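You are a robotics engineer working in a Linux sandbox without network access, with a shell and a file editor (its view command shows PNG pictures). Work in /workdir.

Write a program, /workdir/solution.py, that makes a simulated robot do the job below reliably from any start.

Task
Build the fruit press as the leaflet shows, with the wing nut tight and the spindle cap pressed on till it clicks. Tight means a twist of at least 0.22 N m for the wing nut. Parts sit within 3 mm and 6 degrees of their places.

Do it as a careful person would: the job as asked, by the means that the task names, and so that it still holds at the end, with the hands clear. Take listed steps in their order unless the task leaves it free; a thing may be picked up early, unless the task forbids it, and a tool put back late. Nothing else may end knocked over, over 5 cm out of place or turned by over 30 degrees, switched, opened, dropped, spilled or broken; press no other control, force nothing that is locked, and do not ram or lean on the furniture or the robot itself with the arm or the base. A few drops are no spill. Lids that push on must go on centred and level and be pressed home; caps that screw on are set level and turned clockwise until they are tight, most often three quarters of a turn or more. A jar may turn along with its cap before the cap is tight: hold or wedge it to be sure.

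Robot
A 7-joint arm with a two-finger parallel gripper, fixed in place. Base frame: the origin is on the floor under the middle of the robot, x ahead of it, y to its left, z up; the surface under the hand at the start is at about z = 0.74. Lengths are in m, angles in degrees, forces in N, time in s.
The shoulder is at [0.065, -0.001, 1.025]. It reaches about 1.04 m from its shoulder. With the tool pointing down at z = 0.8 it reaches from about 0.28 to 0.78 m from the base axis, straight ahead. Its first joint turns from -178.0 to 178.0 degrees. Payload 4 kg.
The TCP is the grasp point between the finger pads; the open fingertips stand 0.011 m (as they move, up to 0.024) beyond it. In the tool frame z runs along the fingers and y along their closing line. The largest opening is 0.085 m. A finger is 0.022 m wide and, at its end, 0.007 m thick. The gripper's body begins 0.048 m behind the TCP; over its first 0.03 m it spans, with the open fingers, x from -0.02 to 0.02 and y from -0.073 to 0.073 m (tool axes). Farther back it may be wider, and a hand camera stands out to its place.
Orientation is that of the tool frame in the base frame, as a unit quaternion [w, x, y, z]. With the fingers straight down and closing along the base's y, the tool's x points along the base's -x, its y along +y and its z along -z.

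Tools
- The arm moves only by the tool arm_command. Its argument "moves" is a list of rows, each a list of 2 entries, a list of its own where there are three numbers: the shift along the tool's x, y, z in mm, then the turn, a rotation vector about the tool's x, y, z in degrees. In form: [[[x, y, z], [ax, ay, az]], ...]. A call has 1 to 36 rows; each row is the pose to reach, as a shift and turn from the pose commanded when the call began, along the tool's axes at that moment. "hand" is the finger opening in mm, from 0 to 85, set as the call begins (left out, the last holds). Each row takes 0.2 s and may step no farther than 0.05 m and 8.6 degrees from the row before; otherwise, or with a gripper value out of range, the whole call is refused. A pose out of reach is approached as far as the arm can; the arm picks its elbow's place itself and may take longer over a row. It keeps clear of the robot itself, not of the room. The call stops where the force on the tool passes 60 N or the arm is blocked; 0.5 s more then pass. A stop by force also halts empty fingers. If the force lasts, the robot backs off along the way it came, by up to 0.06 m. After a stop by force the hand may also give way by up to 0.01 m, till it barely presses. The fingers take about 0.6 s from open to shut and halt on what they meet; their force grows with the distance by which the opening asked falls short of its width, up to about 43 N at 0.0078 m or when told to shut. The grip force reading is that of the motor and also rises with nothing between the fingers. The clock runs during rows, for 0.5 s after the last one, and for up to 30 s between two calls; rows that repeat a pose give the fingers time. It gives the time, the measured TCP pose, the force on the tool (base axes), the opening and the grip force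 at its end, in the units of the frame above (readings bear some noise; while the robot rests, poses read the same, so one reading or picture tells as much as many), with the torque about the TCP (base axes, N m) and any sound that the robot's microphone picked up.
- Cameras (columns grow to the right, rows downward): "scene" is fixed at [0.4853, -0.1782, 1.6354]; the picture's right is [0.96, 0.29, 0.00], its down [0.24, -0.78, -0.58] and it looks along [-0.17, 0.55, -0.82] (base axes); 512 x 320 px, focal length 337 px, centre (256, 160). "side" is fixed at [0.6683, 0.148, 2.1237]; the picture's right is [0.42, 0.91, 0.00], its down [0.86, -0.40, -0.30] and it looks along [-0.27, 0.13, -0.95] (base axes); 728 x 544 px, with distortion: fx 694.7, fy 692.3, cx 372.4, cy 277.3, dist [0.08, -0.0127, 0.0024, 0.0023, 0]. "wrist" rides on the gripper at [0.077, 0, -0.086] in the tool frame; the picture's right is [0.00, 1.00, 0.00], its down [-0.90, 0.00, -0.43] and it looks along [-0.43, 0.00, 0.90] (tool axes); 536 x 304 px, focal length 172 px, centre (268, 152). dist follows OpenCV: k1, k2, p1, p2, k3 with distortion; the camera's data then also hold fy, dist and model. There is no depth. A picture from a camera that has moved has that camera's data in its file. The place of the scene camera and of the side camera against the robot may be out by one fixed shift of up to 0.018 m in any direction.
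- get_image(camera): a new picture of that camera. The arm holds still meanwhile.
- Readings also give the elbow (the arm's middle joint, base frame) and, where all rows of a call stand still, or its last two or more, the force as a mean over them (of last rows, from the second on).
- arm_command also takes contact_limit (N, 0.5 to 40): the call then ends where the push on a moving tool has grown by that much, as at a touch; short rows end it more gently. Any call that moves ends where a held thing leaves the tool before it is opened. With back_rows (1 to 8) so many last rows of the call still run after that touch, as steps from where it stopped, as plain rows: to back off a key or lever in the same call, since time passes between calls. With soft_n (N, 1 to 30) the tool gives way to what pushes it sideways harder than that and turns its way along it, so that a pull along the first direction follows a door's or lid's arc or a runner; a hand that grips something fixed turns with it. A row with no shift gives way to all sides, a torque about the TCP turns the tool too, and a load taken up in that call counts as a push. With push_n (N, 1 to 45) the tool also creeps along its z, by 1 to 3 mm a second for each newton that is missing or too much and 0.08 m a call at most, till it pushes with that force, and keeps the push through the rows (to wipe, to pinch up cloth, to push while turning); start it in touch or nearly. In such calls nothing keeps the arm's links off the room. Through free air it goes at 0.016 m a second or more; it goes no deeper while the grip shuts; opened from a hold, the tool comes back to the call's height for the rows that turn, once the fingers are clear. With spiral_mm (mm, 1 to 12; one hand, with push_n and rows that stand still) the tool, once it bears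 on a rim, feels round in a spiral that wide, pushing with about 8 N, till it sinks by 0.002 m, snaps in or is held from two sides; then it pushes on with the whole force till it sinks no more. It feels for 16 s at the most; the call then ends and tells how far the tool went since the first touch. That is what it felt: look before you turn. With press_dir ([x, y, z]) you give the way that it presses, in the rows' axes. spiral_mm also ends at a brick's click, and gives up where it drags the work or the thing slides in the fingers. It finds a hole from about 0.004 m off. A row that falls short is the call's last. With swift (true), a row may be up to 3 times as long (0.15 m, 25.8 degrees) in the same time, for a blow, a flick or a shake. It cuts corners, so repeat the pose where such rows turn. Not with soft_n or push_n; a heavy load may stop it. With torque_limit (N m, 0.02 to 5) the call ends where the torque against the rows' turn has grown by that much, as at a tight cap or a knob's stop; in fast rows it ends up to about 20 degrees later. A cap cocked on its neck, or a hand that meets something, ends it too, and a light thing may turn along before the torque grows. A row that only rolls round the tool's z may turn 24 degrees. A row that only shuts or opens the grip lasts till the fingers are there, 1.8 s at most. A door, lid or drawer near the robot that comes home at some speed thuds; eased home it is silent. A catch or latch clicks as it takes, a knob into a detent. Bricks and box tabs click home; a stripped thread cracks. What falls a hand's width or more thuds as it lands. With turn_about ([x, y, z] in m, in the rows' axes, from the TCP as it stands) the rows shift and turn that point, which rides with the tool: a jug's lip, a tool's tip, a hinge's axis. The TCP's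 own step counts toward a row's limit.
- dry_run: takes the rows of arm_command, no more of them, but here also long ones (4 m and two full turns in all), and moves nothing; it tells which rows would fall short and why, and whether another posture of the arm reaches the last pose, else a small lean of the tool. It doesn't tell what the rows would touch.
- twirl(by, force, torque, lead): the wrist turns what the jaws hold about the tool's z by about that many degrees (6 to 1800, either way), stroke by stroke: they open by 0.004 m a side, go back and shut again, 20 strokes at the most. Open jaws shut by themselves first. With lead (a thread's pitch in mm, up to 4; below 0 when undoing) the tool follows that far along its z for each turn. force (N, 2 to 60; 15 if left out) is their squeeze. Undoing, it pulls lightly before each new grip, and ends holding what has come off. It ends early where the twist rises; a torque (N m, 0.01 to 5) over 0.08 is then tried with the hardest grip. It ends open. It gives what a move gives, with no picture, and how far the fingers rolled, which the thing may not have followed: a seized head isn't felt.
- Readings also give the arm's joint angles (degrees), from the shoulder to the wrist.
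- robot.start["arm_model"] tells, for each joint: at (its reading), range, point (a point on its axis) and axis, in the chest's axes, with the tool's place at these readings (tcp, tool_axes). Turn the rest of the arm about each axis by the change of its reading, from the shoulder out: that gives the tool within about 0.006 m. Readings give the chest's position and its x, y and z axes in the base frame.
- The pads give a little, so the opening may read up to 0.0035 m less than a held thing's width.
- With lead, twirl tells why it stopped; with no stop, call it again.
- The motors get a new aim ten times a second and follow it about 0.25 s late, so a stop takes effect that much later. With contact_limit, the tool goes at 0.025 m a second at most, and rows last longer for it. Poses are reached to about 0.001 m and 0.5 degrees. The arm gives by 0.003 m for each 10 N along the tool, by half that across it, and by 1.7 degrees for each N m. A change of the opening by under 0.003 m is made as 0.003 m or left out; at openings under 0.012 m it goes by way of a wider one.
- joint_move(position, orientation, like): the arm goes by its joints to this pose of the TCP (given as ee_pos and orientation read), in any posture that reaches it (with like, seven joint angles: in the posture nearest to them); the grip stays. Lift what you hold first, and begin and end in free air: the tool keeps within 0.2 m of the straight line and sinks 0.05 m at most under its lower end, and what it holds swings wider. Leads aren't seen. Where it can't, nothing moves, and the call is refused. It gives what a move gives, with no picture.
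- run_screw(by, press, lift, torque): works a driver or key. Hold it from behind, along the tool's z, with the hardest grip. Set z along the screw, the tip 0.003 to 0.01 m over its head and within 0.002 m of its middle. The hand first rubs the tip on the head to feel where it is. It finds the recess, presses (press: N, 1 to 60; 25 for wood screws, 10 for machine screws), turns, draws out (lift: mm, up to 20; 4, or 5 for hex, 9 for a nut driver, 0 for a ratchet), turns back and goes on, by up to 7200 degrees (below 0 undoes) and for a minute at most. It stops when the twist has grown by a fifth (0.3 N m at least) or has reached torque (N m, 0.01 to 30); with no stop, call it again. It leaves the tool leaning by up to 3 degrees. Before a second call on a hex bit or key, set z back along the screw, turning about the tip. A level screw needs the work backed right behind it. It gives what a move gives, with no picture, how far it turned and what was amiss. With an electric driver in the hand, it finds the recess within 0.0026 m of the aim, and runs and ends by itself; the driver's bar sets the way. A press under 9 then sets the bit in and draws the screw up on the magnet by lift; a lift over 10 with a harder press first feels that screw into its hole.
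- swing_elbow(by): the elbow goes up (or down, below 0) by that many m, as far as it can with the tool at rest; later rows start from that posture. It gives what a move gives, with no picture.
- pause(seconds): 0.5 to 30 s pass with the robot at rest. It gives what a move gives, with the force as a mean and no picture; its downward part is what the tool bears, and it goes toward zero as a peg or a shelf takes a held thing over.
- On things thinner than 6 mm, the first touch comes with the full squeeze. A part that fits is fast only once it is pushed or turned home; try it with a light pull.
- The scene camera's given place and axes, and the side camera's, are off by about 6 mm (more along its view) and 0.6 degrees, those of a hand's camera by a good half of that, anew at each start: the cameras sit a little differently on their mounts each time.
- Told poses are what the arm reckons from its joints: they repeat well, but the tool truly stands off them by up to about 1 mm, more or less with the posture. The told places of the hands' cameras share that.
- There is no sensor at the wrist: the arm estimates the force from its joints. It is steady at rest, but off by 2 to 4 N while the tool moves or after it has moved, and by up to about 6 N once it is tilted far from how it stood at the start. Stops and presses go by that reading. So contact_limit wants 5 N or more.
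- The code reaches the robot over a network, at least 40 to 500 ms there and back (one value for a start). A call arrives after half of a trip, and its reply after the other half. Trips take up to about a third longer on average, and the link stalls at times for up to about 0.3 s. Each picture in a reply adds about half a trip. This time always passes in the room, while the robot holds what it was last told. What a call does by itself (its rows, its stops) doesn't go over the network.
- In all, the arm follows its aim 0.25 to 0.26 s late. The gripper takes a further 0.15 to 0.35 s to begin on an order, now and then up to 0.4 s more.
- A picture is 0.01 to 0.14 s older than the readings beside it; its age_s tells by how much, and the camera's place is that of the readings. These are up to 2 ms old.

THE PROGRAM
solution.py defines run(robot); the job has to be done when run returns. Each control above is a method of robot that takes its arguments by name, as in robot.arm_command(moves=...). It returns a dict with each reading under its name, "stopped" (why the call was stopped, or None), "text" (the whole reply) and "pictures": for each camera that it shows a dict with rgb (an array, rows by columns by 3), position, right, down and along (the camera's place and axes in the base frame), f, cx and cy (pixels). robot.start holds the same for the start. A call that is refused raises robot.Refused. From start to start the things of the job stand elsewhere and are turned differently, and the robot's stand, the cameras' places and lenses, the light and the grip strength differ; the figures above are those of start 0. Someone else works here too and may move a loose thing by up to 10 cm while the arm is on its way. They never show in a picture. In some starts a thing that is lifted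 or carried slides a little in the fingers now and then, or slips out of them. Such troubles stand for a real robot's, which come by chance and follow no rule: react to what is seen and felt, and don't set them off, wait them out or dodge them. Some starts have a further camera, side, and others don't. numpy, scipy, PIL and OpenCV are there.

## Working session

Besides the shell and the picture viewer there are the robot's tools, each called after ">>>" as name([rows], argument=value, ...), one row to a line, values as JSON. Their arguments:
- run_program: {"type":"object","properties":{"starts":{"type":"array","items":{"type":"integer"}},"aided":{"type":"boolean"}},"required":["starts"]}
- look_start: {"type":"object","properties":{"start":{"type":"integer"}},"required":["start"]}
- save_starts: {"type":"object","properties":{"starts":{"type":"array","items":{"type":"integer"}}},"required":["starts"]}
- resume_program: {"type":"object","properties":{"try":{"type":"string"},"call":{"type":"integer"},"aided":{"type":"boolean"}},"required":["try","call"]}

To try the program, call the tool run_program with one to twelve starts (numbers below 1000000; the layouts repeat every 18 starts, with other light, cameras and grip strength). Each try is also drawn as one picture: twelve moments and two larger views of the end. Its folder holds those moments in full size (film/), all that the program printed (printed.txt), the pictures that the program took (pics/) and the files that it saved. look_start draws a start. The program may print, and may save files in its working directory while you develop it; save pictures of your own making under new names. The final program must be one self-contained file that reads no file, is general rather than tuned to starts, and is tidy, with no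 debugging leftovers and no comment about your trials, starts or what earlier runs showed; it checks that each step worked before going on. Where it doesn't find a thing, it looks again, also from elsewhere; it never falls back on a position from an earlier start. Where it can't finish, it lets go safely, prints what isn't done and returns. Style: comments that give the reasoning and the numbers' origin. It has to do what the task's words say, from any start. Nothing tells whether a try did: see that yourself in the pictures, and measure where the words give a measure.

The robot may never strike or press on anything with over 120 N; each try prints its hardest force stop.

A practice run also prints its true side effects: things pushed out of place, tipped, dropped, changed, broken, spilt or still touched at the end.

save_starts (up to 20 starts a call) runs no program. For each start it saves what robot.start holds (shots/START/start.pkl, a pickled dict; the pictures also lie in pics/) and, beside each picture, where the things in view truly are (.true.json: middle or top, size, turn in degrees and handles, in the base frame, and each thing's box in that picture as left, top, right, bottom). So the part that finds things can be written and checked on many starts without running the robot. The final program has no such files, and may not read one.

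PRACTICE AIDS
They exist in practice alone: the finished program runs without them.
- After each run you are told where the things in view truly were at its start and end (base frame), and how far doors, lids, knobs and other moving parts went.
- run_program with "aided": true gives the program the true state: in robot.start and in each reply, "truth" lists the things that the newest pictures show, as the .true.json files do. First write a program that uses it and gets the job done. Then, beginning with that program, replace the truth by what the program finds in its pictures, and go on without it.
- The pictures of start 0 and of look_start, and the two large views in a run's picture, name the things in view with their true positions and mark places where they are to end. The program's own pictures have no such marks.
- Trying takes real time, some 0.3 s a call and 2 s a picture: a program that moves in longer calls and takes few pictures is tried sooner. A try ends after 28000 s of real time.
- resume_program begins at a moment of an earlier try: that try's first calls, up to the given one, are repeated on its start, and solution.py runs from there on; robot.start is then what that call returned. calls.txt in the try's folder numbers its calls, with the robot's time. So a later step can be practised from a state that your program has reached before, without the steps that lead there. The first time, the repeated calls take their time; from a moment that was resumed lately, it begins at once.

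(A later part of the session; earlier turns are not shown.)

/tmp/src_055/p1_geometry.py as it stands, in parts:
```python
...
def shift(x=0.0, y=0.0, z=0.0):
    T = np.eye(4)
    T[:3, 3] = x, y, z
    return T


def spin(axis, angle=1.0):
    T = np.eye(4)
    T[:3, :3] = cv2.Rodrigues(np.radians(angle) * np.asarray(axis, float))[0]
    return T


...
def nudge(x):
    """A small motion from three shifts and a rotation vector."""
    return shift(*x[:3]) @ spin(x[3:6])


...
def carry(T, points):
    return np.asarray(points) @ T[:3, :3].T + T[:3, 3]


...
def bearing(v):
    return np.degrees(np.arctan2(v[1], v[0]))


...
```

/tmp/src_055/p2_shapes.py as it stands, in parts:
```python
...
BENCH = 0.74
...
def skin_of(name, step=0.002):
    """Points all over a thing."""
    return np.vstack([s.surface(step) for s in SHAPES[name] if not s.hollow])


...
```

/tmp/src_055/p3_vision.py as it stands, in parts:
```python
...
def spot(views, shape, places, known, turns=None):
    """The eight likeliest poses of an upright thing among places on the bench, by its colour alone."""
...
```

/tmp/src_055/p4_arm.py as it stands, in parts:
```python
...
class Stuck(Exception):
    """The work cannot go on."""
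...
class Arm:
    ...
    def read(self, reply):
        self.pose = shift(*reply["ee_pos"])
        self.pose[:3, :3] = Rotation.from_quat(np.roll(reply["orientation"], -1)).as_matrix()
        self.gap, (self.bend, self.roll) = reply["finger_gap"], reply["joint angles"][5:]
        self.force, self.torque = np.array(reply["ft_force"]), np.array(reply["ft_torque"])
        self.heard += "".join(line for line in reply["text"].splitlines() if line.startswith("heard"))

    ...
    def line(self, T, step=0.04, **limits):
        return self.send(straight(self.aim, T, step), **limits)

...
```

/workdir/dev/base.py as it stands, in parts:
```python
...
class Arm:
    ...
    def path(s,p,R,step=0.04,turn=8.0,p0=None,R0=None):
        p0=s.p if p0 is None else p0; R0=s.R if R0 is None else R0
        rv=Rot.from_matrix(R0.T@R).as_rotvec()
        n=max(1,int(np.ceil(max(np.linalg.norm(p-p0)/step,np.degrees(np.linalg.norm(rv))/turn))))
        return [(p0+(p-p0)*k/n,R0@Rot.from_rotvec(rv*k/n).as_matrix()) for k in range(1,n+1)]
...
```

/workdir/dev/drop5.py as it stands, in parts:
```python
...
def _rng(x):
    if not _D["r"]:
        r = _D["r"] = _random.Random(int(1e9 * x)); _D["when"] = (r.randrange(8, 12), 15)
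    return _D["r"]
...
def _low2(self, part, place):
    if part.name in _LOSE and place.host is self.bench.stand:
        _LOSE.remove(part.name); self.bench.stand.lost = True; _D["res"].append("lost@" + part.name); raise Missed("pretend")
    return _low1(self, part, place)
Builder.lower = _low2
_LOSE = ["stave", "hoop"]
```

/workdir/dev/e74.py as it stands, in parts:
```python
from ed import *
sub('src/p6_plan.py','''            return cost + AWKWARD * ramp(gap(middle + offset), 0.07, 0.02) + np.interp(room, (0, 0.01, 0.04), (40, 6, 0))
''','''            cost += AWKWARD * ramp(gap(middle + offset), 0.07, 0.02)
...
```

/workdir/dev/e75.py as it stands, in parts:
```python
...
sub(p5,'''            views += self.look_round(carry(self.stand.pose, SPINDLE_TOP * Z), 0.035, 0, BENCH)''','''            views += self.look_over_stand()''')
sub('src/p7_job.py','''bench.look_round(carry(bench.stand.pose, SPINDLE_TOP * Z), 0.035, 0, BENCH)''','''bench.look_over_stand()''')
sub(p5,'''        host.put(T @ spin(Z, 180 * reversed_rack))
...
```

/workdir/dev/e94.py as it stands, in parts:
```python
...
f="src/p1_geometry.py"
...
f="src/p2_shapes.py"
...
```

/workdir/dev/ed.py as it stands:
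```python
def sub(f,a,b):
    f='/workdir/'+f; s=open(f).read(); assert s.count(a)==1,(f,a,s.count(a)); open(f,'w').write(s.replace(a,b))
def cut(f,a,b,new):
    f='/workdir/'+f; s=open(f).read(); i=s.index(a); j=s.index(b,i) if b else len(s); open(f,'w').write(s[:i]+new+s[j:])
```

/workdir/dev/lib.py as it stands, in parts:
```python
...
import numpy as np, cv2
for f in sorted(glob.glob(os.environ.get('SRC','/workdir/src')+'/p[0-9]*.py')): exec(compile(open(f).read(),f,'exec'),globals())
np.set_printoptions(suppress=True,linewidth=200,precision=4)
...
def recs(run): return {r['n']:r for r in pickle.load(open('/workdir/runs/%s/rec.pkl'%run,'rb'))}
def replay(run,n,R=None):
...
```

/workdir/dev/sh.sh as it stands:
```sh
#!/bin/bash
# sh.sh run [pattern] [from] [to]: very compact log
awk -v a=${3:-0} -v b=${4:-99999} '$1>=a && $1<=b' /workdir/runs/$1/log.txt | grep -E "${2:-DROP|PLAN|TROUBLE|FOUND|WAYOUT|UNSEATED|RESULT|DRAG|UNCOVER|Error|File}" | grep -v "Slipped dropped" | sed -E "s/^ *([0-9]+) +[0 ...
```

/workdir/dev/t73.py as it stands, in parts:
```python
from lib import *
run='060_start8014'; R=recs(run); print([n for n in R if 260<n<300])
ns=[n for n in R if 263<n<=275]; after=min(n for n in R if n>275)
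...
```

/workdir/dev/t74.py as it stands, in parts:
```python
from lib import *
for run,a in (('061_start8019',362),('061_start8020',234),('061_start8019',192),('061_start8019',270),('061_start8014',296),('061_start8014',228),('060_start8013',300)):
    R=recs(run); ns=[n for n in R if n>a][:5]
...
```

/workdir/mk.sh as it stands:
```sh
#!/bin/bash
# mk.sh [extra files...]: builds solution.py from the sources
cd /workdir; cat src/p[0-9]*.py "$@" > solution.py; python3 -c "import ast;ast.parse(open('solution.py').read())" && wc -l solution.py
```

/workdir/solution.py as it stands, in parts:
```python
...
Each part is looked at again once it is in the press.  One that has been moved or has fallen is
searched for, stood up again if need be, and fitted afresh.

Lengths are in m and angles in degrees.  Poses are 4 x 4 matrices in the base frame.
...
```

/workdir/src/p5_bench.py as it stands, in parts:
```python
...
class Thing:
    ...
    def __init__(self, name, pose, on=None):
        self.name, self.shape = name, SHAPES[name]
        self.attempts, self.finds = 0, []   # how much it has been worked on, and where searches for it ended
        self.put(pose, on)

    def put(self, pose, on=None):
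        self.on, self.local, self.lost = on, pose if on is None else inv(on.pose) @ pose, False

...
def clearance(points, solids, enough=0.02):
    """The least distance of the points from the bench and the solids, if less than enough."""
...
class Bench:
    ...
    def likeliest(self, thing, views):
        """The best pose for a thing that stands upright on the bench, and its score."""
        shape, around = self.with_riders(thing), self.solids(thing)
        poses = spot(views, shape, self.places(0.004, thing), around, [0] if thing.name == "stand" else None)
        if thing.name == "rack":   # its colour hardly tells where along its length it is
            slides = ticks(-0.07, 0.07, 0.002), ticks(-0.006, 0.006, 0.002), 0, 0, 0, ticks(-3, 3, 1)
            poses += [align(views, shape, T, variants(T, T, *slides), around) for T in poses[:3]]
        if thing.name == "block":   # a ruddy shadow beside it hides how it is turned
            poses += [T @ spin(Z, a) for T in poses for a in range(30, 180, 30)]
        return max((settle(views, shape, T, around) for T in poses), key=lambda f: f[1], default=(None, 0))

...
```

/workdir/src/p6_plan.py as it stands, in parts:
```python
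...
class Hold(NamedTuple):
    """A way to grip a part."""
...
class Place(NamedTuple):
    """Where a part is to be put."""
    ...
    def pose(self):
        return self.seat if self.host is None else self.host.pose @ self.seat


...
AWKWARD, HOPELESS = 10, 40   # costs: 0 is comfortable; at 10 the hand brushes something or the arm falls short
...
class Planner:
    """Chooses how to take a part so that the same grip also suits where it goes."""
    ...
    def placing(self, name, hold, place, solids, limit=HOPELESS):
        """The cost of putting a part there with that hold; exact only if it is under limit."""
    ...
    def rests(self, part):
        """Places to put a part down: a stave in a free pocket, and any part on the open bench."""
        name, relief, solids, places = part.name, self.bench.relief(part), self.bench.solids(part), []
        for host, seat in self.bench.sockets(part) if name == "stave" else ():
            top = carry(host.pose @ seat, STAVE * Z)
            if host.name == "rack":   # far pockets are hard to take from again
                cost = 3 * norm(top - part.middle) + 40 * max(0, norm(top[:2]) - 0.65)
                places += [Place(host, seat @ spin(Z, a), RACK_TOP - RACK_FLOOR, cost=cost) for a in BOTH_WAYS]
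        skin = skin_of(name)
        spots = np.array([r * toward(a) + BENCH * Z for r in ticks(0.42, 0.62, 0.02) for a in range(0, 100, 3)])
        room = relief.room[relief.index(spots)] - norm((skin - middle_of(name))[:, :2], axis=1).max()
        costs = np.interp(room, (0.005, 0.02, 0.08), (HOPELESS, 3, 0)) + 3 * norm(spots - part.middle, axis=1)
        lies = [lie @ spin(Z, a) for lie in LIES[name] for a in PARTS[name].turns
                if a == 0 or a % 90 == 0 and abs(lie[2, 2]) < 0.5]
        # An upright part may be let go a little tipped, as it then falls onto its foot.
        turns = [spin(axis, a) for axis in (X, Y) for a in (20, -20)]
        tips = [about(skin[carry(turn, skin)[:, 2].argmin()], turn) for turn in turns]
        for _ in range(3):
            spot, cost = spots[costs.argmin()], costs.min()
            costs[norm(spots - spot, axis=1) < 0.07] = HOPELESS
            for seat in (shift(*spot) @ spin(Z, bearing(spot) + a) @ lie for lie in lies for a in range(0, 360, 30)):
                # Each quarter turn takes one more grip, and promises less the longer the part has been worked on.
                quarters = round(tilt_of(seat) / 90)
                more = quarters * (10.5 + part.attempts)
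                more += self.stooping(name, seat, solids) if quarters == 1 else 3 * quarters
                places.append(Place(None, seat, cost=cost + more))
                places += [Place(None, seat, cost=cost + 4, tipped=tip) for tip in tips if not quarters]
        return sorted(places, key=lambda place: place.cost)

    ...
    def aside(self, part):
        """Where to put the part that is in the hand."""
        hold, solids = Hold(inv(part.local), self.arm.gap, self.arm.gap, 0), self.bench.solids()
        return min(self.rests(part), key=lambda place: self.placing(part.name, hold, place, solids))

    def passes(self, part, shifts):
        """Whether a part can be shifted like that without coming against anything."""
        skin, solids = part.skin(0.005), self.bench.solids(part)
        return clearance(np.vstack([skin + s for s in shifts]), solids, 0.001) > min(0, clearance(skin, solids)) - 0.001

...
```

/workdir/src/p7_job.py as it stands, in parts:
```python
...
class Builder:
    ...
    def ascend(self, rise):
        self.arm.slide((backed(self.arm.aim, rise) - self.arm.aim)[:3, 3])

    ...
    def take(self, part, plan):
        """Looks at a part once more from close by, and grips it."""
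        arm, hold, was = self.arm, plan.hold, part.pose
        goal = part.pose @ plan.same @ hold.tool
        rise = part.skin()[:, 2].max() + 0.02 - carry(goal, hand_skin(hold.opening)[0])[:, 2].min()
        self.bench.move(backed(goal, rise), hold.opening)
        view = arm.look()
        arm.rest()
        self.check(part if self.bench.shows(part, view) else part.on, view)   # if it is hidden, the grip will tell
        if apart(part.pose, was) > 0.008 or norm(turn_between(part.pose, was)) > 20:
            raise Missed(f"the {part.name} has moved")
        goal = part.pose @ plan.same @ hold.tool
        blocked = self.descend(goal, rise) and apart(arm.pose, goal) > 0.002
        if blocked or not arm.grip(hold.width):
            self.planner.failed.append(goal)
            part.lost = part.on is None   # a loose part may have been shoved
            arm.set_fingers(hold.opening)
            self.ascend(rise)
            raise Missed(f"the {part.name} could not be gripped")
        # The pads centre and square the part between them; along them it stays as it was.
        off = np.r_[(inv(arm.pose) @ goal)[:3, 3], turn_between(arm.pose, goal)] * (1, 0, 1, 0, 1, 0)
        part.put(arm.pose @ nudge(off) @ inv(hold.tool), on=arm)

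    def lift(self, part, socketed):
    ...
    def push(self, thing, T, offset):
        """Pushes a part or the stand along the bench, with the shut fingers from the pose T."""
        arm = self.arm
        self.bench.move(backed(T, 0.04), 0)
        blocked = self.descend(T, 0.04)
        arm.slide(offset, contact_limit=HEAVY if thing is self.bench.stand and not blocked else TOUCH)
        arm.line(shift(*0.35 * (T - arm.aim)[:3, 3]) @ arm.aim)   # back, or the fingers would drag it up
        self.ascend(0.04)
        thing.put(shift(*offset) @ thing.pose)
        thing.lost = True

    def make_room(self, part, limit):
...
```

```bash
cd /workdir/dev; cat > e76.py <<'E'
from ed import *
p5='src/'+[f for f in __import__('os').listdir('/workdir/src') if f.startswith('p5')][0]
sub(p5,'''        poses = spot(views, shape, self.places(0.004, thing), around, [0] if thing.name == "stand" else None)
''','''        places, turn = self.places(0.004, thing), bearing(thing.pose[:3, 0])
        poses = spot(views, shape, places, around, [turn] if thing.name == "stand" else None)
        if thing.lost and thing is self.stand:   # it may have turned, and a basket on it blurs where its colour is
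            poses = [T @ spin(Z, a) for T in poses[:3] + spot(views, shape, places, around, [turn + 180])[:2]
                     for a in (0, 15)] + [thing.pose]
''')
sub(p5,'''        self.attempts, self.finds = 0, []   # how much it has been worked on, and where searches for it ended
''','''        self.attempts, self.finds = 0, []   # how much it has been worked on, and where searches for it ended
        self.source = None                  # the pose on the bench from which the hand took it
''')
sub('src/p6_plan.py','''            spot, cost = spots[costs.argmin()], costs.min()
''','''            spot, cost = spots[costs.argmin()], costs.min()
            if cost >= HOPELESS:
                break
''')
cut('src/p6_plan.py','''        """Where to put the part that is in the hand."""''','''    def passes(''','''        """Where to put the part that is in the hand; if there is no room, back where it lay."""
        hold, solids = Hold(inv(part.local), self.arm.gap, self.arm.gap, 0), self.bench.solids()
        places = self.rests(part)
        if part.source is not None and clearance(carry(part.source, skin_of(part.name)), solids) > -0.002:
            places.append(Place(None, part.source, cost=2 * AWKWARD))
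        if not places:
            raise Stuck(f"there is no room to put the {part.name} down")
        return min(places, key=lambda place: self.placing(part.name, hold, place, solids, np.inf))

''')
sub('src/p7_job.py','''        part.put(arm.pose @ nudge(off) @ inv(hold.tool), on=arm)
''','''        part.source = None if part.on else part.pose @ plan.same
        part.put(arm.pose @ nudge(off) @ inv(hold.tool), on=arm)
''')
sub('src/p7_job.py','''        arm.line(shift(*0.35 * (T - arm.aim)[:3, 3]) @ arm.aim)   # back, or the fingers would drag it up
        self.ascend(0.04)
        thing.put(shift(*offset) @ thing.pose)
        thing.lost = True
''','''        gone = max(norm((arm.pose - T)[:2, 3]) - 0.006, 0)   # the fingers start a little off it
        thing.put(shift(*gone * offset / norm(offset)) @ thing.pose)
        thing.lost = True
        arm.line(shift(*0.35 * (T - arm.aim)[:3, 3]) @ arm.aim)   # back, or the fingers would drag it up
        self.ascend(0.04)
''')
E
python3 e76.py; awk 'length>120{print FILENAME": "FNR}' ../src/*.py; cat > t75.py <<'E'
from lib import *
for run,a,tr in (('061_start8019',362,(0.458,0.453)),('061_start8019',192,(0.428,0.503)),('061_start8014',296,(0.478,0.492)),('060_start8013',300,(0.366,0.444)),('060_start8014',259,(0.483,0.474)),('060_start8018',307,(0.271,0.472))):
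    R=recs(run); ns=[n for n in R if n>a][:5]
    views=[replay(run,n,R)[0] for n in ns]; b=replay(run,ns[-1],R)[1]; st=b.stand; out=[]; P0=st.pose
    for d in ((0.004,0.004),(0.06,0.03)):
        st.put(shift(tr[0]+d[0],tr[1]+d[1],BENCH)@spin(Z,bearing(P0[:3,0]))); st.lost=True; t0=time.time()
        T,s=b.likeliest(st,views); out.append((np.round(1000*(T[:2,3]-tr)).tolist(),round(float(s),2),'%.0fs'%(time.time()-t0)))
    print(run,a,out,flush=True)
R=recs('061_start8021'); v,b=replay('061_start8021',348,R); P=Planner(b); part=b.held
part.source=[t[1] for t in R[min(n for n in R if n>200)]['things'] if t[0]=='hoop'][0]
T0=part.source; t0=time.time(); pl=P.aside(part); print(len(P.rests(part)),pl.pose[:3,3],pl.cost,time.time()-t0)
E
timeout 250 python3 t75.py
```

```text
061_start8019 362 [([-0.0, -1.0], 0.66, '7s'), ([-0.0, -1.0], 0.66, '7s')]
061_start8019 192 [([-0.0, -0.0], 0.57, '6s'), ([-0.0, -0.0], 0.57, '5s')]
061_start8014 296 [([0.0, 0.0], 0.73, '6s'), ([-12.0, 3.0], 0.43, '6s')]
060_start8013 300 [([-0.0, 1.0], 0.55, '6s'), ([-0.0, 1.0], 0.55, '6s')]
060_start8014 259 [([0.0, -1.0], 0.72, '6s'), ([-37.0, 0.0], 0.24, '6s')]
060_start8018 307 [([-0.0, 0.0], 0.68, '6s'), ([-0.0, 0.0], 0.68, '6s')]
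0 [-0.0397  0.7317  0.74  ] 20 0.048105478286743164
```

```bash
cd /workdir/dev; cat > e77.py <<'E'
from ed import *
p5='src/'+[f for f in __import__('os').listdir('/workdir/src') if f.startswith('p5')][0]
cut(p5,'''        places, turn = self.places(0.004, thing), bearing''','''        if thing.name == "rack":   # its colour hardly''','''        turns = [bearing(thing.pose[:3, 0])] if thing.name == "stand" else None   # its spout is found later
        poses = spot(views, shape, self.places(0.004, thing), around, turns)
        if thing.lost:   # the basket blurs where the stand's colour is, but a push leaves it about where expected
            poses += [thing.pose]
''')
E
python3 e77.py; awk 'length>120{print FILENAME": "FNR}' ../src/*.py; sed -n 385,392p ../src/p3*.py >/dev/null; grep -A44 "^def spot" ../src/p3*.py | tail -13; timeout 100 python3 t75.py | cut -c1-100
python3 - <<'E'
s=open('drop5.py').read()
s=s.replace('_LOSE = ["stave", "hoop"]','_LOSE = ["hoop"]').replace('self.bench.stand.lost = True; ','').replace('(r.randrange(8, 12), 15)','(r.randrange(8, 12), r.choice((14, 15, 15)))')
open('drop5.py','w').write(s)
E
cd ..; ./mk.sh dev/hook.py dev/drop5.py
```

```text
        return []
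    # A few probes at every place first, then all of them where those look promising.
    rough = np.max([score(places, a, 12) for a in turns[::3]], 0)
    places = places[np.argsort(-rough)[:1000]]
    scores = np.array([score(places, a, 60) for a in turns])
    angles, scores, found = turns[scores.argmax(0)], scores.max(0), []
    while len(found) < 8 and scores.max() > 0.1:
        best = scores.argmax()
        found.append(shift(*places[best]) @ spin(Z, angles[best]))
        scores[norm(places - places[best], axis=1) < 0.01 + 0.6 * norm(inside[:, :2], axis=1).max()] = 0
    return found


061_start8019 362 [([-0.0, -1.0], 0.66, '4s'), ([-0.0, -1.0], 0.66, '3s')]
061_start8019 192 [([-0.0, -0.0], 0.57, '3s'), ([-0.0, -0.0], 0.57, '3s')]
061_start8014 296 [([0.0, 0.0], 0.73, '3s'), ([-120.0, 16.0], 0.19, '3s')]
060_start8013 300 [([0.0, 0.0], 0.54, '3s'), ([0.0, 0.0], 0.54, '3s')]
060_start8014 259 [([0.0, -1.0], 0.72, '4s'), ([-37.0, -32.0], 0.2, '3s')]
060_start8018 307 [([-0.0, 0.0], 0.68, '3s'), ([-0.0, 0.0], 0.68, '3s')]
0 [-0.0397  0.7317  0.74  ] 20 0.048337697982788086
2438 solution.py
```

>>> run_program(starts=[8019,8021,8022,8023])

```text
start 8019: the program ran to its end; ended at 648 s after 296 calls; force stops 0; side effects: none; picture: runs/062_start8019/film.png
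truly, at the start (base frame, m): press stand middle [0.45, 0.441, 0.847], turned -38.0 degrees; drain disc middle [0.144, 0.413, 0.752], turned -47.0 degrees; pressing plate middle [0.617, 0.074, 0.782], turned 69.0 degrees; basket hoop middle [0.038, 0.655, 0.748], turned 37.0 degrees; pressing block middle [0.483, 0.265, 0.75], turned 44.0 degrees; thrust collar middle [0.327, 0.605, 0.745], turned -33.0 degrees; oak stave middle [0.292, 0.708, 0.793], turned -38.0 degrees; oak stave middle [0.592, 0.259, 0.793], turned -48.0 degrees; oak stave middle [0.211, 0.603, 0.793], turned -38.0 degrees; oak stave middle [0.494, 0.171, 0.793], turned -48.0 degrees; oak stave middle [0.625, 0.289, 0.793], turned -48.0 degrees; oak stave middle [0.238, 0.638, 0.793], turned -38.0 degrees; oak stave middle [0.527, 0.2, 0.793], turned -48.0 degrees; oak stave middle [0.157, 0.533, 0.793], turned -38.0 degrees; oak stave middle [0.265, 0.673, 0.793], turned -38.0 degrees; oak stave middle [0.559, 0.23, 0.793], turned -48.0 degrees
truly, at the end (base frame, m): press stand middle [0.3, 0.464, 0.847], turned -37.0 degrees; drain disc middle [0.309, 0.474, 0.794], turned -61.0 degrees; pressing plate middle [0.309, 0.474, 0.848], turned 136.0 degrees; basket hoop middle [0.307, 0.473, 0.872], turned -62.0 degrees; pressing block middle [0.307, 0.474, 0.901], turned 143.0 degrees; thrust collar middle [0.327, 0.605, 0.745], turned -33.0 degrees; oak stave middle [0.255, 0.451, 0.829], turned -67.0 degrees; oak stave middle [0.366, 0.467, 0.829], turned -96.0 degrees; oak stave middle [0.286, 0.527, 0.829], turned 23.0 degrees; oak stave middle [0.301, 0.417, 0.829], turned -7.0 degrees; oak stave middle [0.361, 0.497, 0.829], turned -67.0 degrees; oak stave middle [0.315, 0.531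, 0.829], turned -7.0 degrees; oak stave middle [0.331, 0.421, 0.829], turned 23.0 degrees; oak stave middle [0.251, 0.481, 0.829], turned -97.0 degrees; oak stave middle [0.343, 0.52, 0.829], turned -37.0 degrees; oak stave middle [0.354, 0.439, 0.829], turned -128.0 degrees
Stopped, as enough.  Not fitted: collar, nut, cap
shove@stave lost@hoop shove@block 
t 648

start 8021: the program ran to its end; ended at 722 s after 338 calls; force stops 0; side effects: none; picture: runs/062_start8021/film.png
truly, at the start (base frame, m): press stand middle [0.358, 0.601, 0.847], turned 55.0 degrees; drain disc middle [0.202, 0.447, 0.752], turned -38.0 degrees; pressing plate middle [0.73, 0.249, 0.782], turned -144.0 degrees; basket hoop middle [-0.041, 0.731, 0.748], turned -126.0 degrees; pressing block middle [0.431, 0.367, 0.75], turned -50.0 degrees; thrust collar middle [0.08, 0.477, 0.745], turned -149.0 degrees; oak stave middle [0.258, 0.784, 0.793], turned -38.0 degrees; oak stave middle [0.575, 0.372, 0.793], turned -42.0 degrees; oak stave middle [0.176, 0.68, 0.793], turned -38.0 degrees; oak stave middle [0.486, 0.274, 0.793], turned -42.0 degrees; oak stave middle [0.605, 0.405, 0.793], turned -42.0 degrees; oak stave middle [0.203, 0.715, 0.793], turned -38.0 degrees; oak stave middle [0.516, 0.307, 0.793], turned -42.0 degrees; oak stave middle [0.122, 0.611, 0.793], turned -38.0 degrees; oak stave middle [0.23, 0.749, 0.793], turned -38.0 degrees; oak stave middle [0.545, 0.34, 0.793], turned -42.0 degrees
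truly, at the end (base frame, m): press stand middle [0.379, 0.556, 0.847], turned 61.0 degrees; drain disc middle [0.368, 0.562, 0.794], turned -52.0 degrees; pressing plate middle [0.368, 0.563, 0.848], turned -82.0 degrees; basket hoop middle [0.369, 0.563, 0.872], turned -154.0 degrees; pressing block middle [0.368, 0.563, 0.901], turned 61.0 degrees; thrust collar middle [0.08, 0.477, 0.745], turned -149.0 degrees; oak stave middle [0.339, 0.512, 0.829], turned -29.0 degrees; oak stave middle [0.396, 0.613, 0.829], turned -29.0 degrees; oak stave middle [0.339, 0.612, 0.829], turned 31.0 degrees; oak stave middle [0.397, 0.512, 0.829], turned 31.0 degrees; oak stave middle [0.417, 0.592, 0.829], turned -59.0 degrees; oak stave middle [0.368, 0.62, 0.829], turned 1.0 degrees; oak stave middle [0.418, 0.534, 0.829], turned -119.0 degrees; oak stave middle [0.318, 0.533, 0.829], turned -59.0 degrees; oak stave middle [0.318, 0.591, 0.829], turned -119.0 degrees; oak stave middle [0.425, 0.563, 0.829], turned -89.0 degrees
Stopped, as enough.  Not fitted: collar, nut, cap
shove@stave lost@hoop shove@block 
t 722

start 8022: the program ran to its end; ended at 533 s after 280 calls; force stops 0; side effects: none; picture: runs/062_start8022/film.png
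truly, at the start (base frame, m): press stand middle [0.326, 0.555, 0.847], turned 27.0 degrees; drain disc middle [0.146, 0.433, 0.752], turned -54.0 degrees; pressing plate middle [0.593, 0.205, 0.782], turned 137.0 degrees; basket hoop middle [0.056, 0.746, 0.748], turned -64.0 degrees; pressing block middle [0.58, 0.45, 0.75], turned -6.0 degrees; thrust collar middle [-0.002, 0.48, 0.745], turned -25.0 degrees; oak stave middle [0.202, 0.682, 0.793], turned -45.0 degrees; oak stave middle [0.49, 0.336, 0.793], turned -58.0 degrees; oak stave middle [0.108, 0.589, 0.793], turned -45.0 degrees; oak stave middle [0.378, 0.267, 0.793], turned -58.0 degrees; oak stave middle [0.528, 0.359, 0.793], turned -58.0 degrees; oak stave middle [0.139, 0.62, 0.793], turned -45.0 degrees; oak stave middle [0.416, 0.29, 0.793], turned -58.0 degrees; oak stave middle [0.046, 0.527, 0.793], turned -45.0 degrees; oak stave middle [0.17, 0.651, 0.793], turned -45.0 degrees; oak stave middle [0.453, 0.313, 0.793], turned -58.0 degrees
truly, at the end (base frame, m): press stand middle [0.394, 0.46, 0.847], turned 26.0 degrees; drain disc middle [0.388, 0.473, 0.794], turned -74.0 degrees; pressing plate middle [0.387, 0.472, 0.848], turned 133.0 degrees; basket hoop middle [0.389, 0.472, 0.872], turned 97.0 degrees; pressing block middle [0.388, 0.473, 0.901], turned 26.0 degrees; thrust collar middle [-0.002, 0.48, 0.745], turned -25.0 degrees; oak stave middle [0.42, 0.52, 0.829], turned -33.0 degrees; oak stave middle [0.446, 0.469, 0.829], turned -94.0 degrees; oak stave middle [0.34, 0.504, 0.829], turned -124.0 degrees; oak stave middle [0.384, 0.414, 0.829], turned -4.0 degrees; oak stave middle [0.44, 0.498, 0.829], turned -63.0 degrees; oak stave middle [0.362, 0.524, 0.829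], turned 26.0 degrees; oak stave middle [0.413, 0.42, 0.829], turned -154.0 degrees; oak stave middle [0.336, 0.447, 0.829], turned -63.0 degrees; oak stave middle [0.391, 0.53, 0.829], turned -4.0 degrees; oak stave middle [0.436, 0.44, 0.829], turned -124.0 degrees
Stopped, as enough.  Not fitted: collar, nut, cap
shove@stave lost@hoop shove@block 
t 533

start 8023: the program ran to its end; ended at 548 s after 269 calls; force stops 0; side effects: none; picture: runs/062_start8023/film.png
truly, at the start (base frame, m): press stand middle [0.453, 0.459, 0.847], turned -55.0 degrees; drain disc middle [0.261, 0.359, 0.752], turned -42.0 degrees; pressing plate middle [0.711, 0.109, 0.782], turned 129.0 degrees; basket hoop middle [0.13, 0.679, 0.748], turned -62.0 degrees; pressing block middle [0.556, 0.269, 0.75], turned -116.0 degrees; thrust collar middle [0.449, 0.249, 0.745], turned -121.0 degrees; oak stave middle [0.338, 0.584, 0.793], turned -49.0 degrees; oak stave middle [0.706, 0.281, 0.793], turned -43.0 degrees; oak stave middle [0.238, 0.497, 0.793], turned -49.0 degrees; oak stave middle [0.616, 0.184, 0.793], turned -43.0 degrees; oak stave middle [0.735, 0.313, 0.793], turned -43.0 degrees; oak stave middle [0.271, 0.526, 0.793], turned -49.0 degrees; oak stave middle [0.646, 0.216, 0.793], turned -43.0 degrees; oak stave middle [0.172, 0.439, 0.793], turned -49.0 degrees; oak stave middle [0.305, 0.555, 0.793], turned -49.0 degrees; oak stave middle [0.676, 0.249, 0.793], turned -43.0 degrees
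truly, at the end (base frame, m): press stand middle [0.378, 0.366, 0.847], turned -51.0 degrees; drain disc middle [0.388, 0.374, 0.794], turned -48.0 degrees; pressing plate middle [0.388, 0.374, 0.848], turned 123.0 degrees; basket hoop middle [0.389, 0.373, 0.872], turned -81.0 degrees; pressing block middle [0.389, 0.373, 0.901], turned -51.0 degrees; thrust collar middle [0.449, 0.249, 0.745], turned -121.0 degrees; oak stave middle [0.408, 0.428, 0.829], turned -20.0 degrees; oak stave middle [0.367, 0.32, 0.829], turned -21.0 degrees; oak stave middle [0.333, 0.394, 0.829], turned -111.0 degrees; oak stave middle [0.424, 0.329, 0.829], turned 39.0 degrees; oak stave middle [0.445, 0.383, 0.829], turned 100.0 degrees; oak stave middle [0.351, 0.418, 0.829], turned 40.0 degrees; oak stave middle [0.442, 0.354, 0.829], turned -111.0 degrees; oak stave middle [0.343, 0.337, 0.829], turned -51.0 degrees; oak stave middle [0.378, 0.431, 0.829], turned 9.0 degrees; oak stave middle [0.433, 0.411, 0.83], turned -51.0 degrees
Stopped, as enough.  Not fitted: collar, nut, cap
shove@stave lost@hoop shove@block 
t 548
```

```bash
cd /workdir; for r in runs/062_start*; do echo "== $r"; W=130 dev/sh.sh $(basename $r) "TROUBLE|FOUND|UNSEATED|DRAG |UNCOVER|Error|File|stand False"; done
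```

```text
== runs/062_start8019
122 DRAG stand
145 stand FOUND [.4159 .4973 .8475] 0 (- -)
221 TROUBLE Missed pretend
256 DRAG stand
279 stand FOUND [.2982 .4619 .8475] 0 (- -)
294 TROUBLE Stuck enough
== runs/062_start8021
130 DRAG stand
153 stand FOUND [.3189 .6095 .8475] 0 (- -)
181 TROUBLE Slipped a part has slipped
198 stave FOUND [.5345 .5299 .751 ] 90 (- -)
271 TROUBLE Missed pretend
301 DRAG stand
324 stand FOUND [.3802 .555 .8475] 0 (- -)
336 TROUBLE Stuck enough
== runs/062_start8022
133 DRAG stand
156 stand FOUND [.344 .4914 .8475] 0 (- -)
213 TROUBLE Missed pretend
243 DRAG stand
266 stand FOUND [.3943 .4595 .8475] 0 (- -)
278 TROUBLE Stuck enough
== runs/062_start8023
108 DRAG stand
131 stand FOUND [.3791 .4095 .8478] 0 (- -)
202 TROUBLE Missed pretend
232 DRAG stand
255 stand FOUND [.3766 .3644 .8475] 0 (- -)
267 TROUBLE Stuck enough
```

```bash
cd /workdir; python3 - <<'E'
import sys; sys.path.insert(0,'dev')
from ed import *
sub('src/'+[f for f in __import__('os').listdir('src') if f.startswith('p1')][0],'''searched for, stood up again if need be, and fitted afresh.
''','''searched for, stood up again if need be, and fitted afresh.  Where a part lies too cramped to be
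gripped, it is pushed into the open, or the stand is pushed away from it.
''')
E
./mk.sh; diff -u <(cat /tmp/src_055/p[0-9]*.py) solution.py | grep -v '^ ' | cut -c1-130; python3 - <<'E'
import ast,re
s=open('/workdir/solution.py').read(); t=ast.parse(s)
for n in ast.walk(t):
    names=[n.name] if isinstance(n,(ast.FunctionDef,ast.ClassDef)) else []
    for x in names:
        if len(re.findall(r'\b'+x+r'\b',s))<2 and x!='run': print('unused',x)
for n in t.body:
    if isinstance(n,ast.Assign):
        for x in ast.walk(n.targets[0]):
            if isinstance(x,ast.Name) and len(re.findall(r'\b'+x.id+r'\b',s))<2: print('unused',x.id)
print(max(map(len,s.splitlines())), 'open(' in s)
E
rm -rf dev/src_063; cp -r src dev/src_063; md5sum solution.py
```

```text
2249 solution.py
--- /dev/fd/63	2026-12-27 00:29:00.862310175 +0000
+++ solution.py	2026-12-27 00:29:00.794105326 +0000
@@ -7,7 +7,8 @@
-searched for, stood up again if need be, and fitted afresh.
+searched for, stood up again if need be, and fitted afresh.  Where a part lies too cramped to be
+gripped, it is pushed into the open, or the stand is pushed away from it.
@@ -1124,6 +1125,7 @@
+        self.source = None                  # the pose on the bench from which the hand took it
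@@ -1256,6 +1258,12 @@
+    def envelope(self, opening):
+        """Points in the tool frame on what the hand holds, and on the hand as it is and at that opening."""
+        gap, part = self.arm.gap, self.held
+        load = [carry(part.local, skin_of(part.name, 0.005))] if part else []
+        return np.vstack(hand_skin(gap, gap if opening is None else opening) + load)
+
@@ -1279,8 +1287,7 @@
-        load = [carry(part.local, skin_of(part.name, 0.005))] if part else []
-        points = np.vstack(hand_skin(arm.gap, arm.gap if opening is None else opening) + load)
+        points = self.envelope(opening)
@@ -1307,24 +1314,28 @@
+    def look(self, T, floor=BENCH):
+        """A picture from the pose T, or from as much higher as keeps the hand off things and over the height floor."""
+        opening = None if self.held else 0.085
+        relief, points = self.relief(), self.envelope(opening)
+        while relief.lack(hand := carry(self.arm.in_reach(T), points)) > 0 or hand[:, 2].min() < floor:
+            T = raised(T, 0.01)
+        self.move(T, opening)
+        return self.arm.look()
+
-        self.move(shift(*(eye - carry(T, CAMERA))) @ T, None if self.held else 0.085)
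-        return self.arm.look()
+        return self.look(shift(*(eye - carry(T, CAMERA))) @ T)
-        """Pictures of a point from four sides: from rise above it and back from it, or as much
-        higher as keeps the hand off things and over the height floor."""
-        arm, relief, points, views = self.arm, self.relief(), np.vstack(hand_skin(0.085)), []
-        for roll in sorted((135, 45, -45, -135), reverse=arm.roll > 0):
-            heading = roll - 180 + arm.azimuth(shift(*point))
-            T = hand_at(point + rise * Z - back * toward(heading), heading)
-            while relief.lack(hand := carry(arm.in_reach(T), points)) > 0 or hand[:, 2].min() < floor:
-                T = raised(T, 0.01)
-            self.move(T, 0.085)
-            views.append(arm.look())
-        return views
+        """Pictures of a point from four sides, from rise above it and back from it."""
+        rolls = sorted((135, 45, -45, -135), reverse=self.arm.roll > 0)
+        headings = np.add(rolls, self.arm.azimuth(shift(*point)) - 180)
+        return [self.look(hand_at(point + rise * Z - back * toward(a), a), floor) for a in headings]
+
+    def look_over_stand(self):
+        return self.look_round(carry(self.stand.pose, SPINDLE_TOP * Z), 0.035, 0, BENCH)
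@@ -1342,7 +1353,10 @@
-        poses = spot(views, shape, self.places(0.004, thing), around, [0] if thing.name == "stand" else None)
+        turns = [bearing(thing.pose[:3, 0])] if thing.name == "stand" else None   # its spout is found later
+        poses = spot(views, shape, self.places(0.004, thing), around, turns)
+        if thing.lost:   # the basket blurs where the stand's colour is, but a push leaves it about where expected
+            poses += [thing.pose]
@@ -1372,7 +1386,7 @@
-            views += self.look_round(carry(self.stand.pose, SPINDLE_TOP * Z), 0.035, 0, BENCH)
+            views += self.look_over_stand()
@@ -1452,6 +1466,11 @@
+        if host is self.stand:   # from afar, the basket may have hidden its spout
+            views, basket = self.look_over_stand(), [s for t in self.riders(host) for s in placed(t.shape, t.pose)]
+            self.follow(host, views)
+            host.put(find_spout(views, host.pose, 2, self.solids(host) + basket))
+            self.follow(host, views)
@@ -1462,7 +1481,6 @@
-                self.follow(thing, views)
@@ -1724,6 +1742,8 @@
+            if cost >= HOPELESS:
+                break
@@ -1751,9 +1771,14 @@
-        """Where to put the part that is in the hand."""
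+        """Where to put the part that is in the hand; if there is no room, back where it lay."""
-        return min(self.rests(part), key=lambda place: self.placing(part.name, hold, place, solids))
+        places = self.rests(part)
+        if part.source is not None and clearance(carry(part.source, skin_of(part.name)), solids) > -0.002:
+            places.append(Place(None, part.source, cost=2 * AWKWARD))
+        if not places:
+            raise Stuck(f"there is no room to put the {part.name} down")
+        return min(places, key=lambda place: self.placing(part.name, hold, place, solids, np.inf))
@@ -1773,7 +1798,7 @@
-        if middle[2] + skin[:, 2].min() > BENCH + 0.005 or relief.room[relief.index(middle)] > 0.05:
+        if part.on or relief.room[relief.index(middle)] > 0.05:
@@ -1794,6 +1819,35 @@
+    def shoving(self, part):
+        """The same for pushing the stand away from a part that it cramps.  The shut fingers' edge
+        bears on its rim, and the hand leans back from the basket."""
+        arm, stand, best = self.arm, self.bench.stand, (HOPELESS, None, None)
+        relief, solids, others = self.bench.relief(stand), self.bench.solids(), self.bench.solids(stand)
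+        middle, radius, skin = stand.pose[:3, 3], stand.shape[0].radius, part.skin()
+
+        def gap(point):
+            return norm((skin - point)[:, :2], axis=1).min() - radius
+
+        def unease(offset):
+            far, room = norm((middle + offset - arm.shoulder)[:2]), relief.room[relief.index(middle + offset)] - radius
+            cost = 3 + 40 * norm(offset) + 500 * max(0, far - 0.675, 0.5 - far)   # the nut needs an upright hand
+            cost += AWKWARD * ramp(gap(middle + offset), 0.07, 0.02)
+            return cost + np.interp(room, (0, 0.01, 0.04), (HOPELESS, 6, 0))
+
+        for angle in ANY_WAY if gap(middle) < 0.045 else ():
+            offset = min(np.outer(ticks(0.04, 0.12, 0.02), toward(angle)), key=unease)
+            if unease(offset) > min(best[0], 2 * AWKWARD) or not self.passes(stand, np.outer(ticks(0, 1, 0.1), offset)):
+                continue
+            tip = middle - (radius + 0.018) * toward(angle) + 0.04 * Z
+            for side, pitch in grid((1, -1), ticks(0, 40, 10)):
+                T = hand_at(tip, angle + 90 - 90 * side, side * pitch) @ shift(z=-fingertip(0))
+                cost = unease(offset) + sum(strain(arm, P, 0, 0.04) + crowding(arm, P, (0,), around, 0.04)
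+                                            for P, around in ((T, solids), (shift(*offset) @ T, others))) / 2
+                # The fingers start 0.007 off the rim, and the arm gives by about 0.013.
+                best = min(best, (cost, T, offset + 0.02 * toward(angle)), key=first)
+        return best
+
@@ -1823,6 +1877,7 @@
+HEAVY = 40         # N; well over what it takes to slide the stand
@@ -1876,6 +1931,7 @@
+        part.source = None if part.on else part.pose @ plan.same
@@ -1887,15 +1943,29 @@
-    def push(self, part, T, offset):
-        """Pushes a part along the bench, with the shut fingers from the pose T."""
+    def push(self, thing, T, offset):
+        """Pushes a part or the stand along the bench, with the shut fingers from the pose T."""
-        self.descend(T, 0.04)
-        arm.slide(offset, contact_limit=TOUCH)
+        blocked = self.descend(T, 0.04)
+        arm.slide(offset, contact_limit=HEAVY if thing is self.bench.stand and not blocked else TOUCH)
+        gone = max(norm((arm.pose - T)[:2, 3]) - 0.006, 0)   # the fingers start a little off it
+        thing.put(shift(*gone * offset / norm(offset)) @ thing.pose)
+        thing.lost = True
+        arm.line(shift(*0.35 * (T - arm.aim)[:3, 3]) @ arm.aim)   # back, or the fingers would drag it up
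-        part.put(shift(*offset) @ part.pose)
-        part.lost = True
+
+    def make_room(self, part, limit):
+        """Pushes a cramped part into the open, or the stand away from it, if that costs less than
+        limit.  Tells whether it does."""
+        pushing, shoving = self.planner.pushing(part), self.planner.shoving(part)
+        if shoving[0] < min(limit, pushing[0]):
+            self.push(self.bench.stand, *shoving[1:])
+        elif pushing[0] < limit and part.finds:
+            self.push(part, *pushing[1:])
+        elif pushing[0] < limit:
+            part.lost = True   # it was seen only from afar, so it is looked for first
+        return min(pushing[0], shoving[0]) < limit
@@ -1907,7 +1977,7 @@
-            arm.slide(offset, 0.005, contact_limit=40)
+            arm.slide(offset, 0.005, contact_limit=HEAVY)
@@ -2091,11 +2161,8 @@
-        if plan.taking > AWKWARD and part.on is None:
-            cost, T, offset = self.planner.pushing(part)
-            if cost < min(plan.taking, 2 * AWKWARD):
-                part.lost = True   # it is looked for after a push, and also before one if it was seen only from afar
-                return self.push(part, T, offset) if part.finds else None
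+        if plan.taking > AWKWARD and self.is_out(part) and self.make_room(part, min(plan.taking, 2 * AWKWARD)):
+            return
@@ -2151,7 +2218,7 @@
-                views = bench.look_round(carry(bench.stand.pose, SPINDLE_TOP * Z), 0.035, 0, BENCH)
+                views = bench.look_over_stand()
120 False
be9d25a844ef38ddf3fb459e0cfe6b1b  solution.py
```

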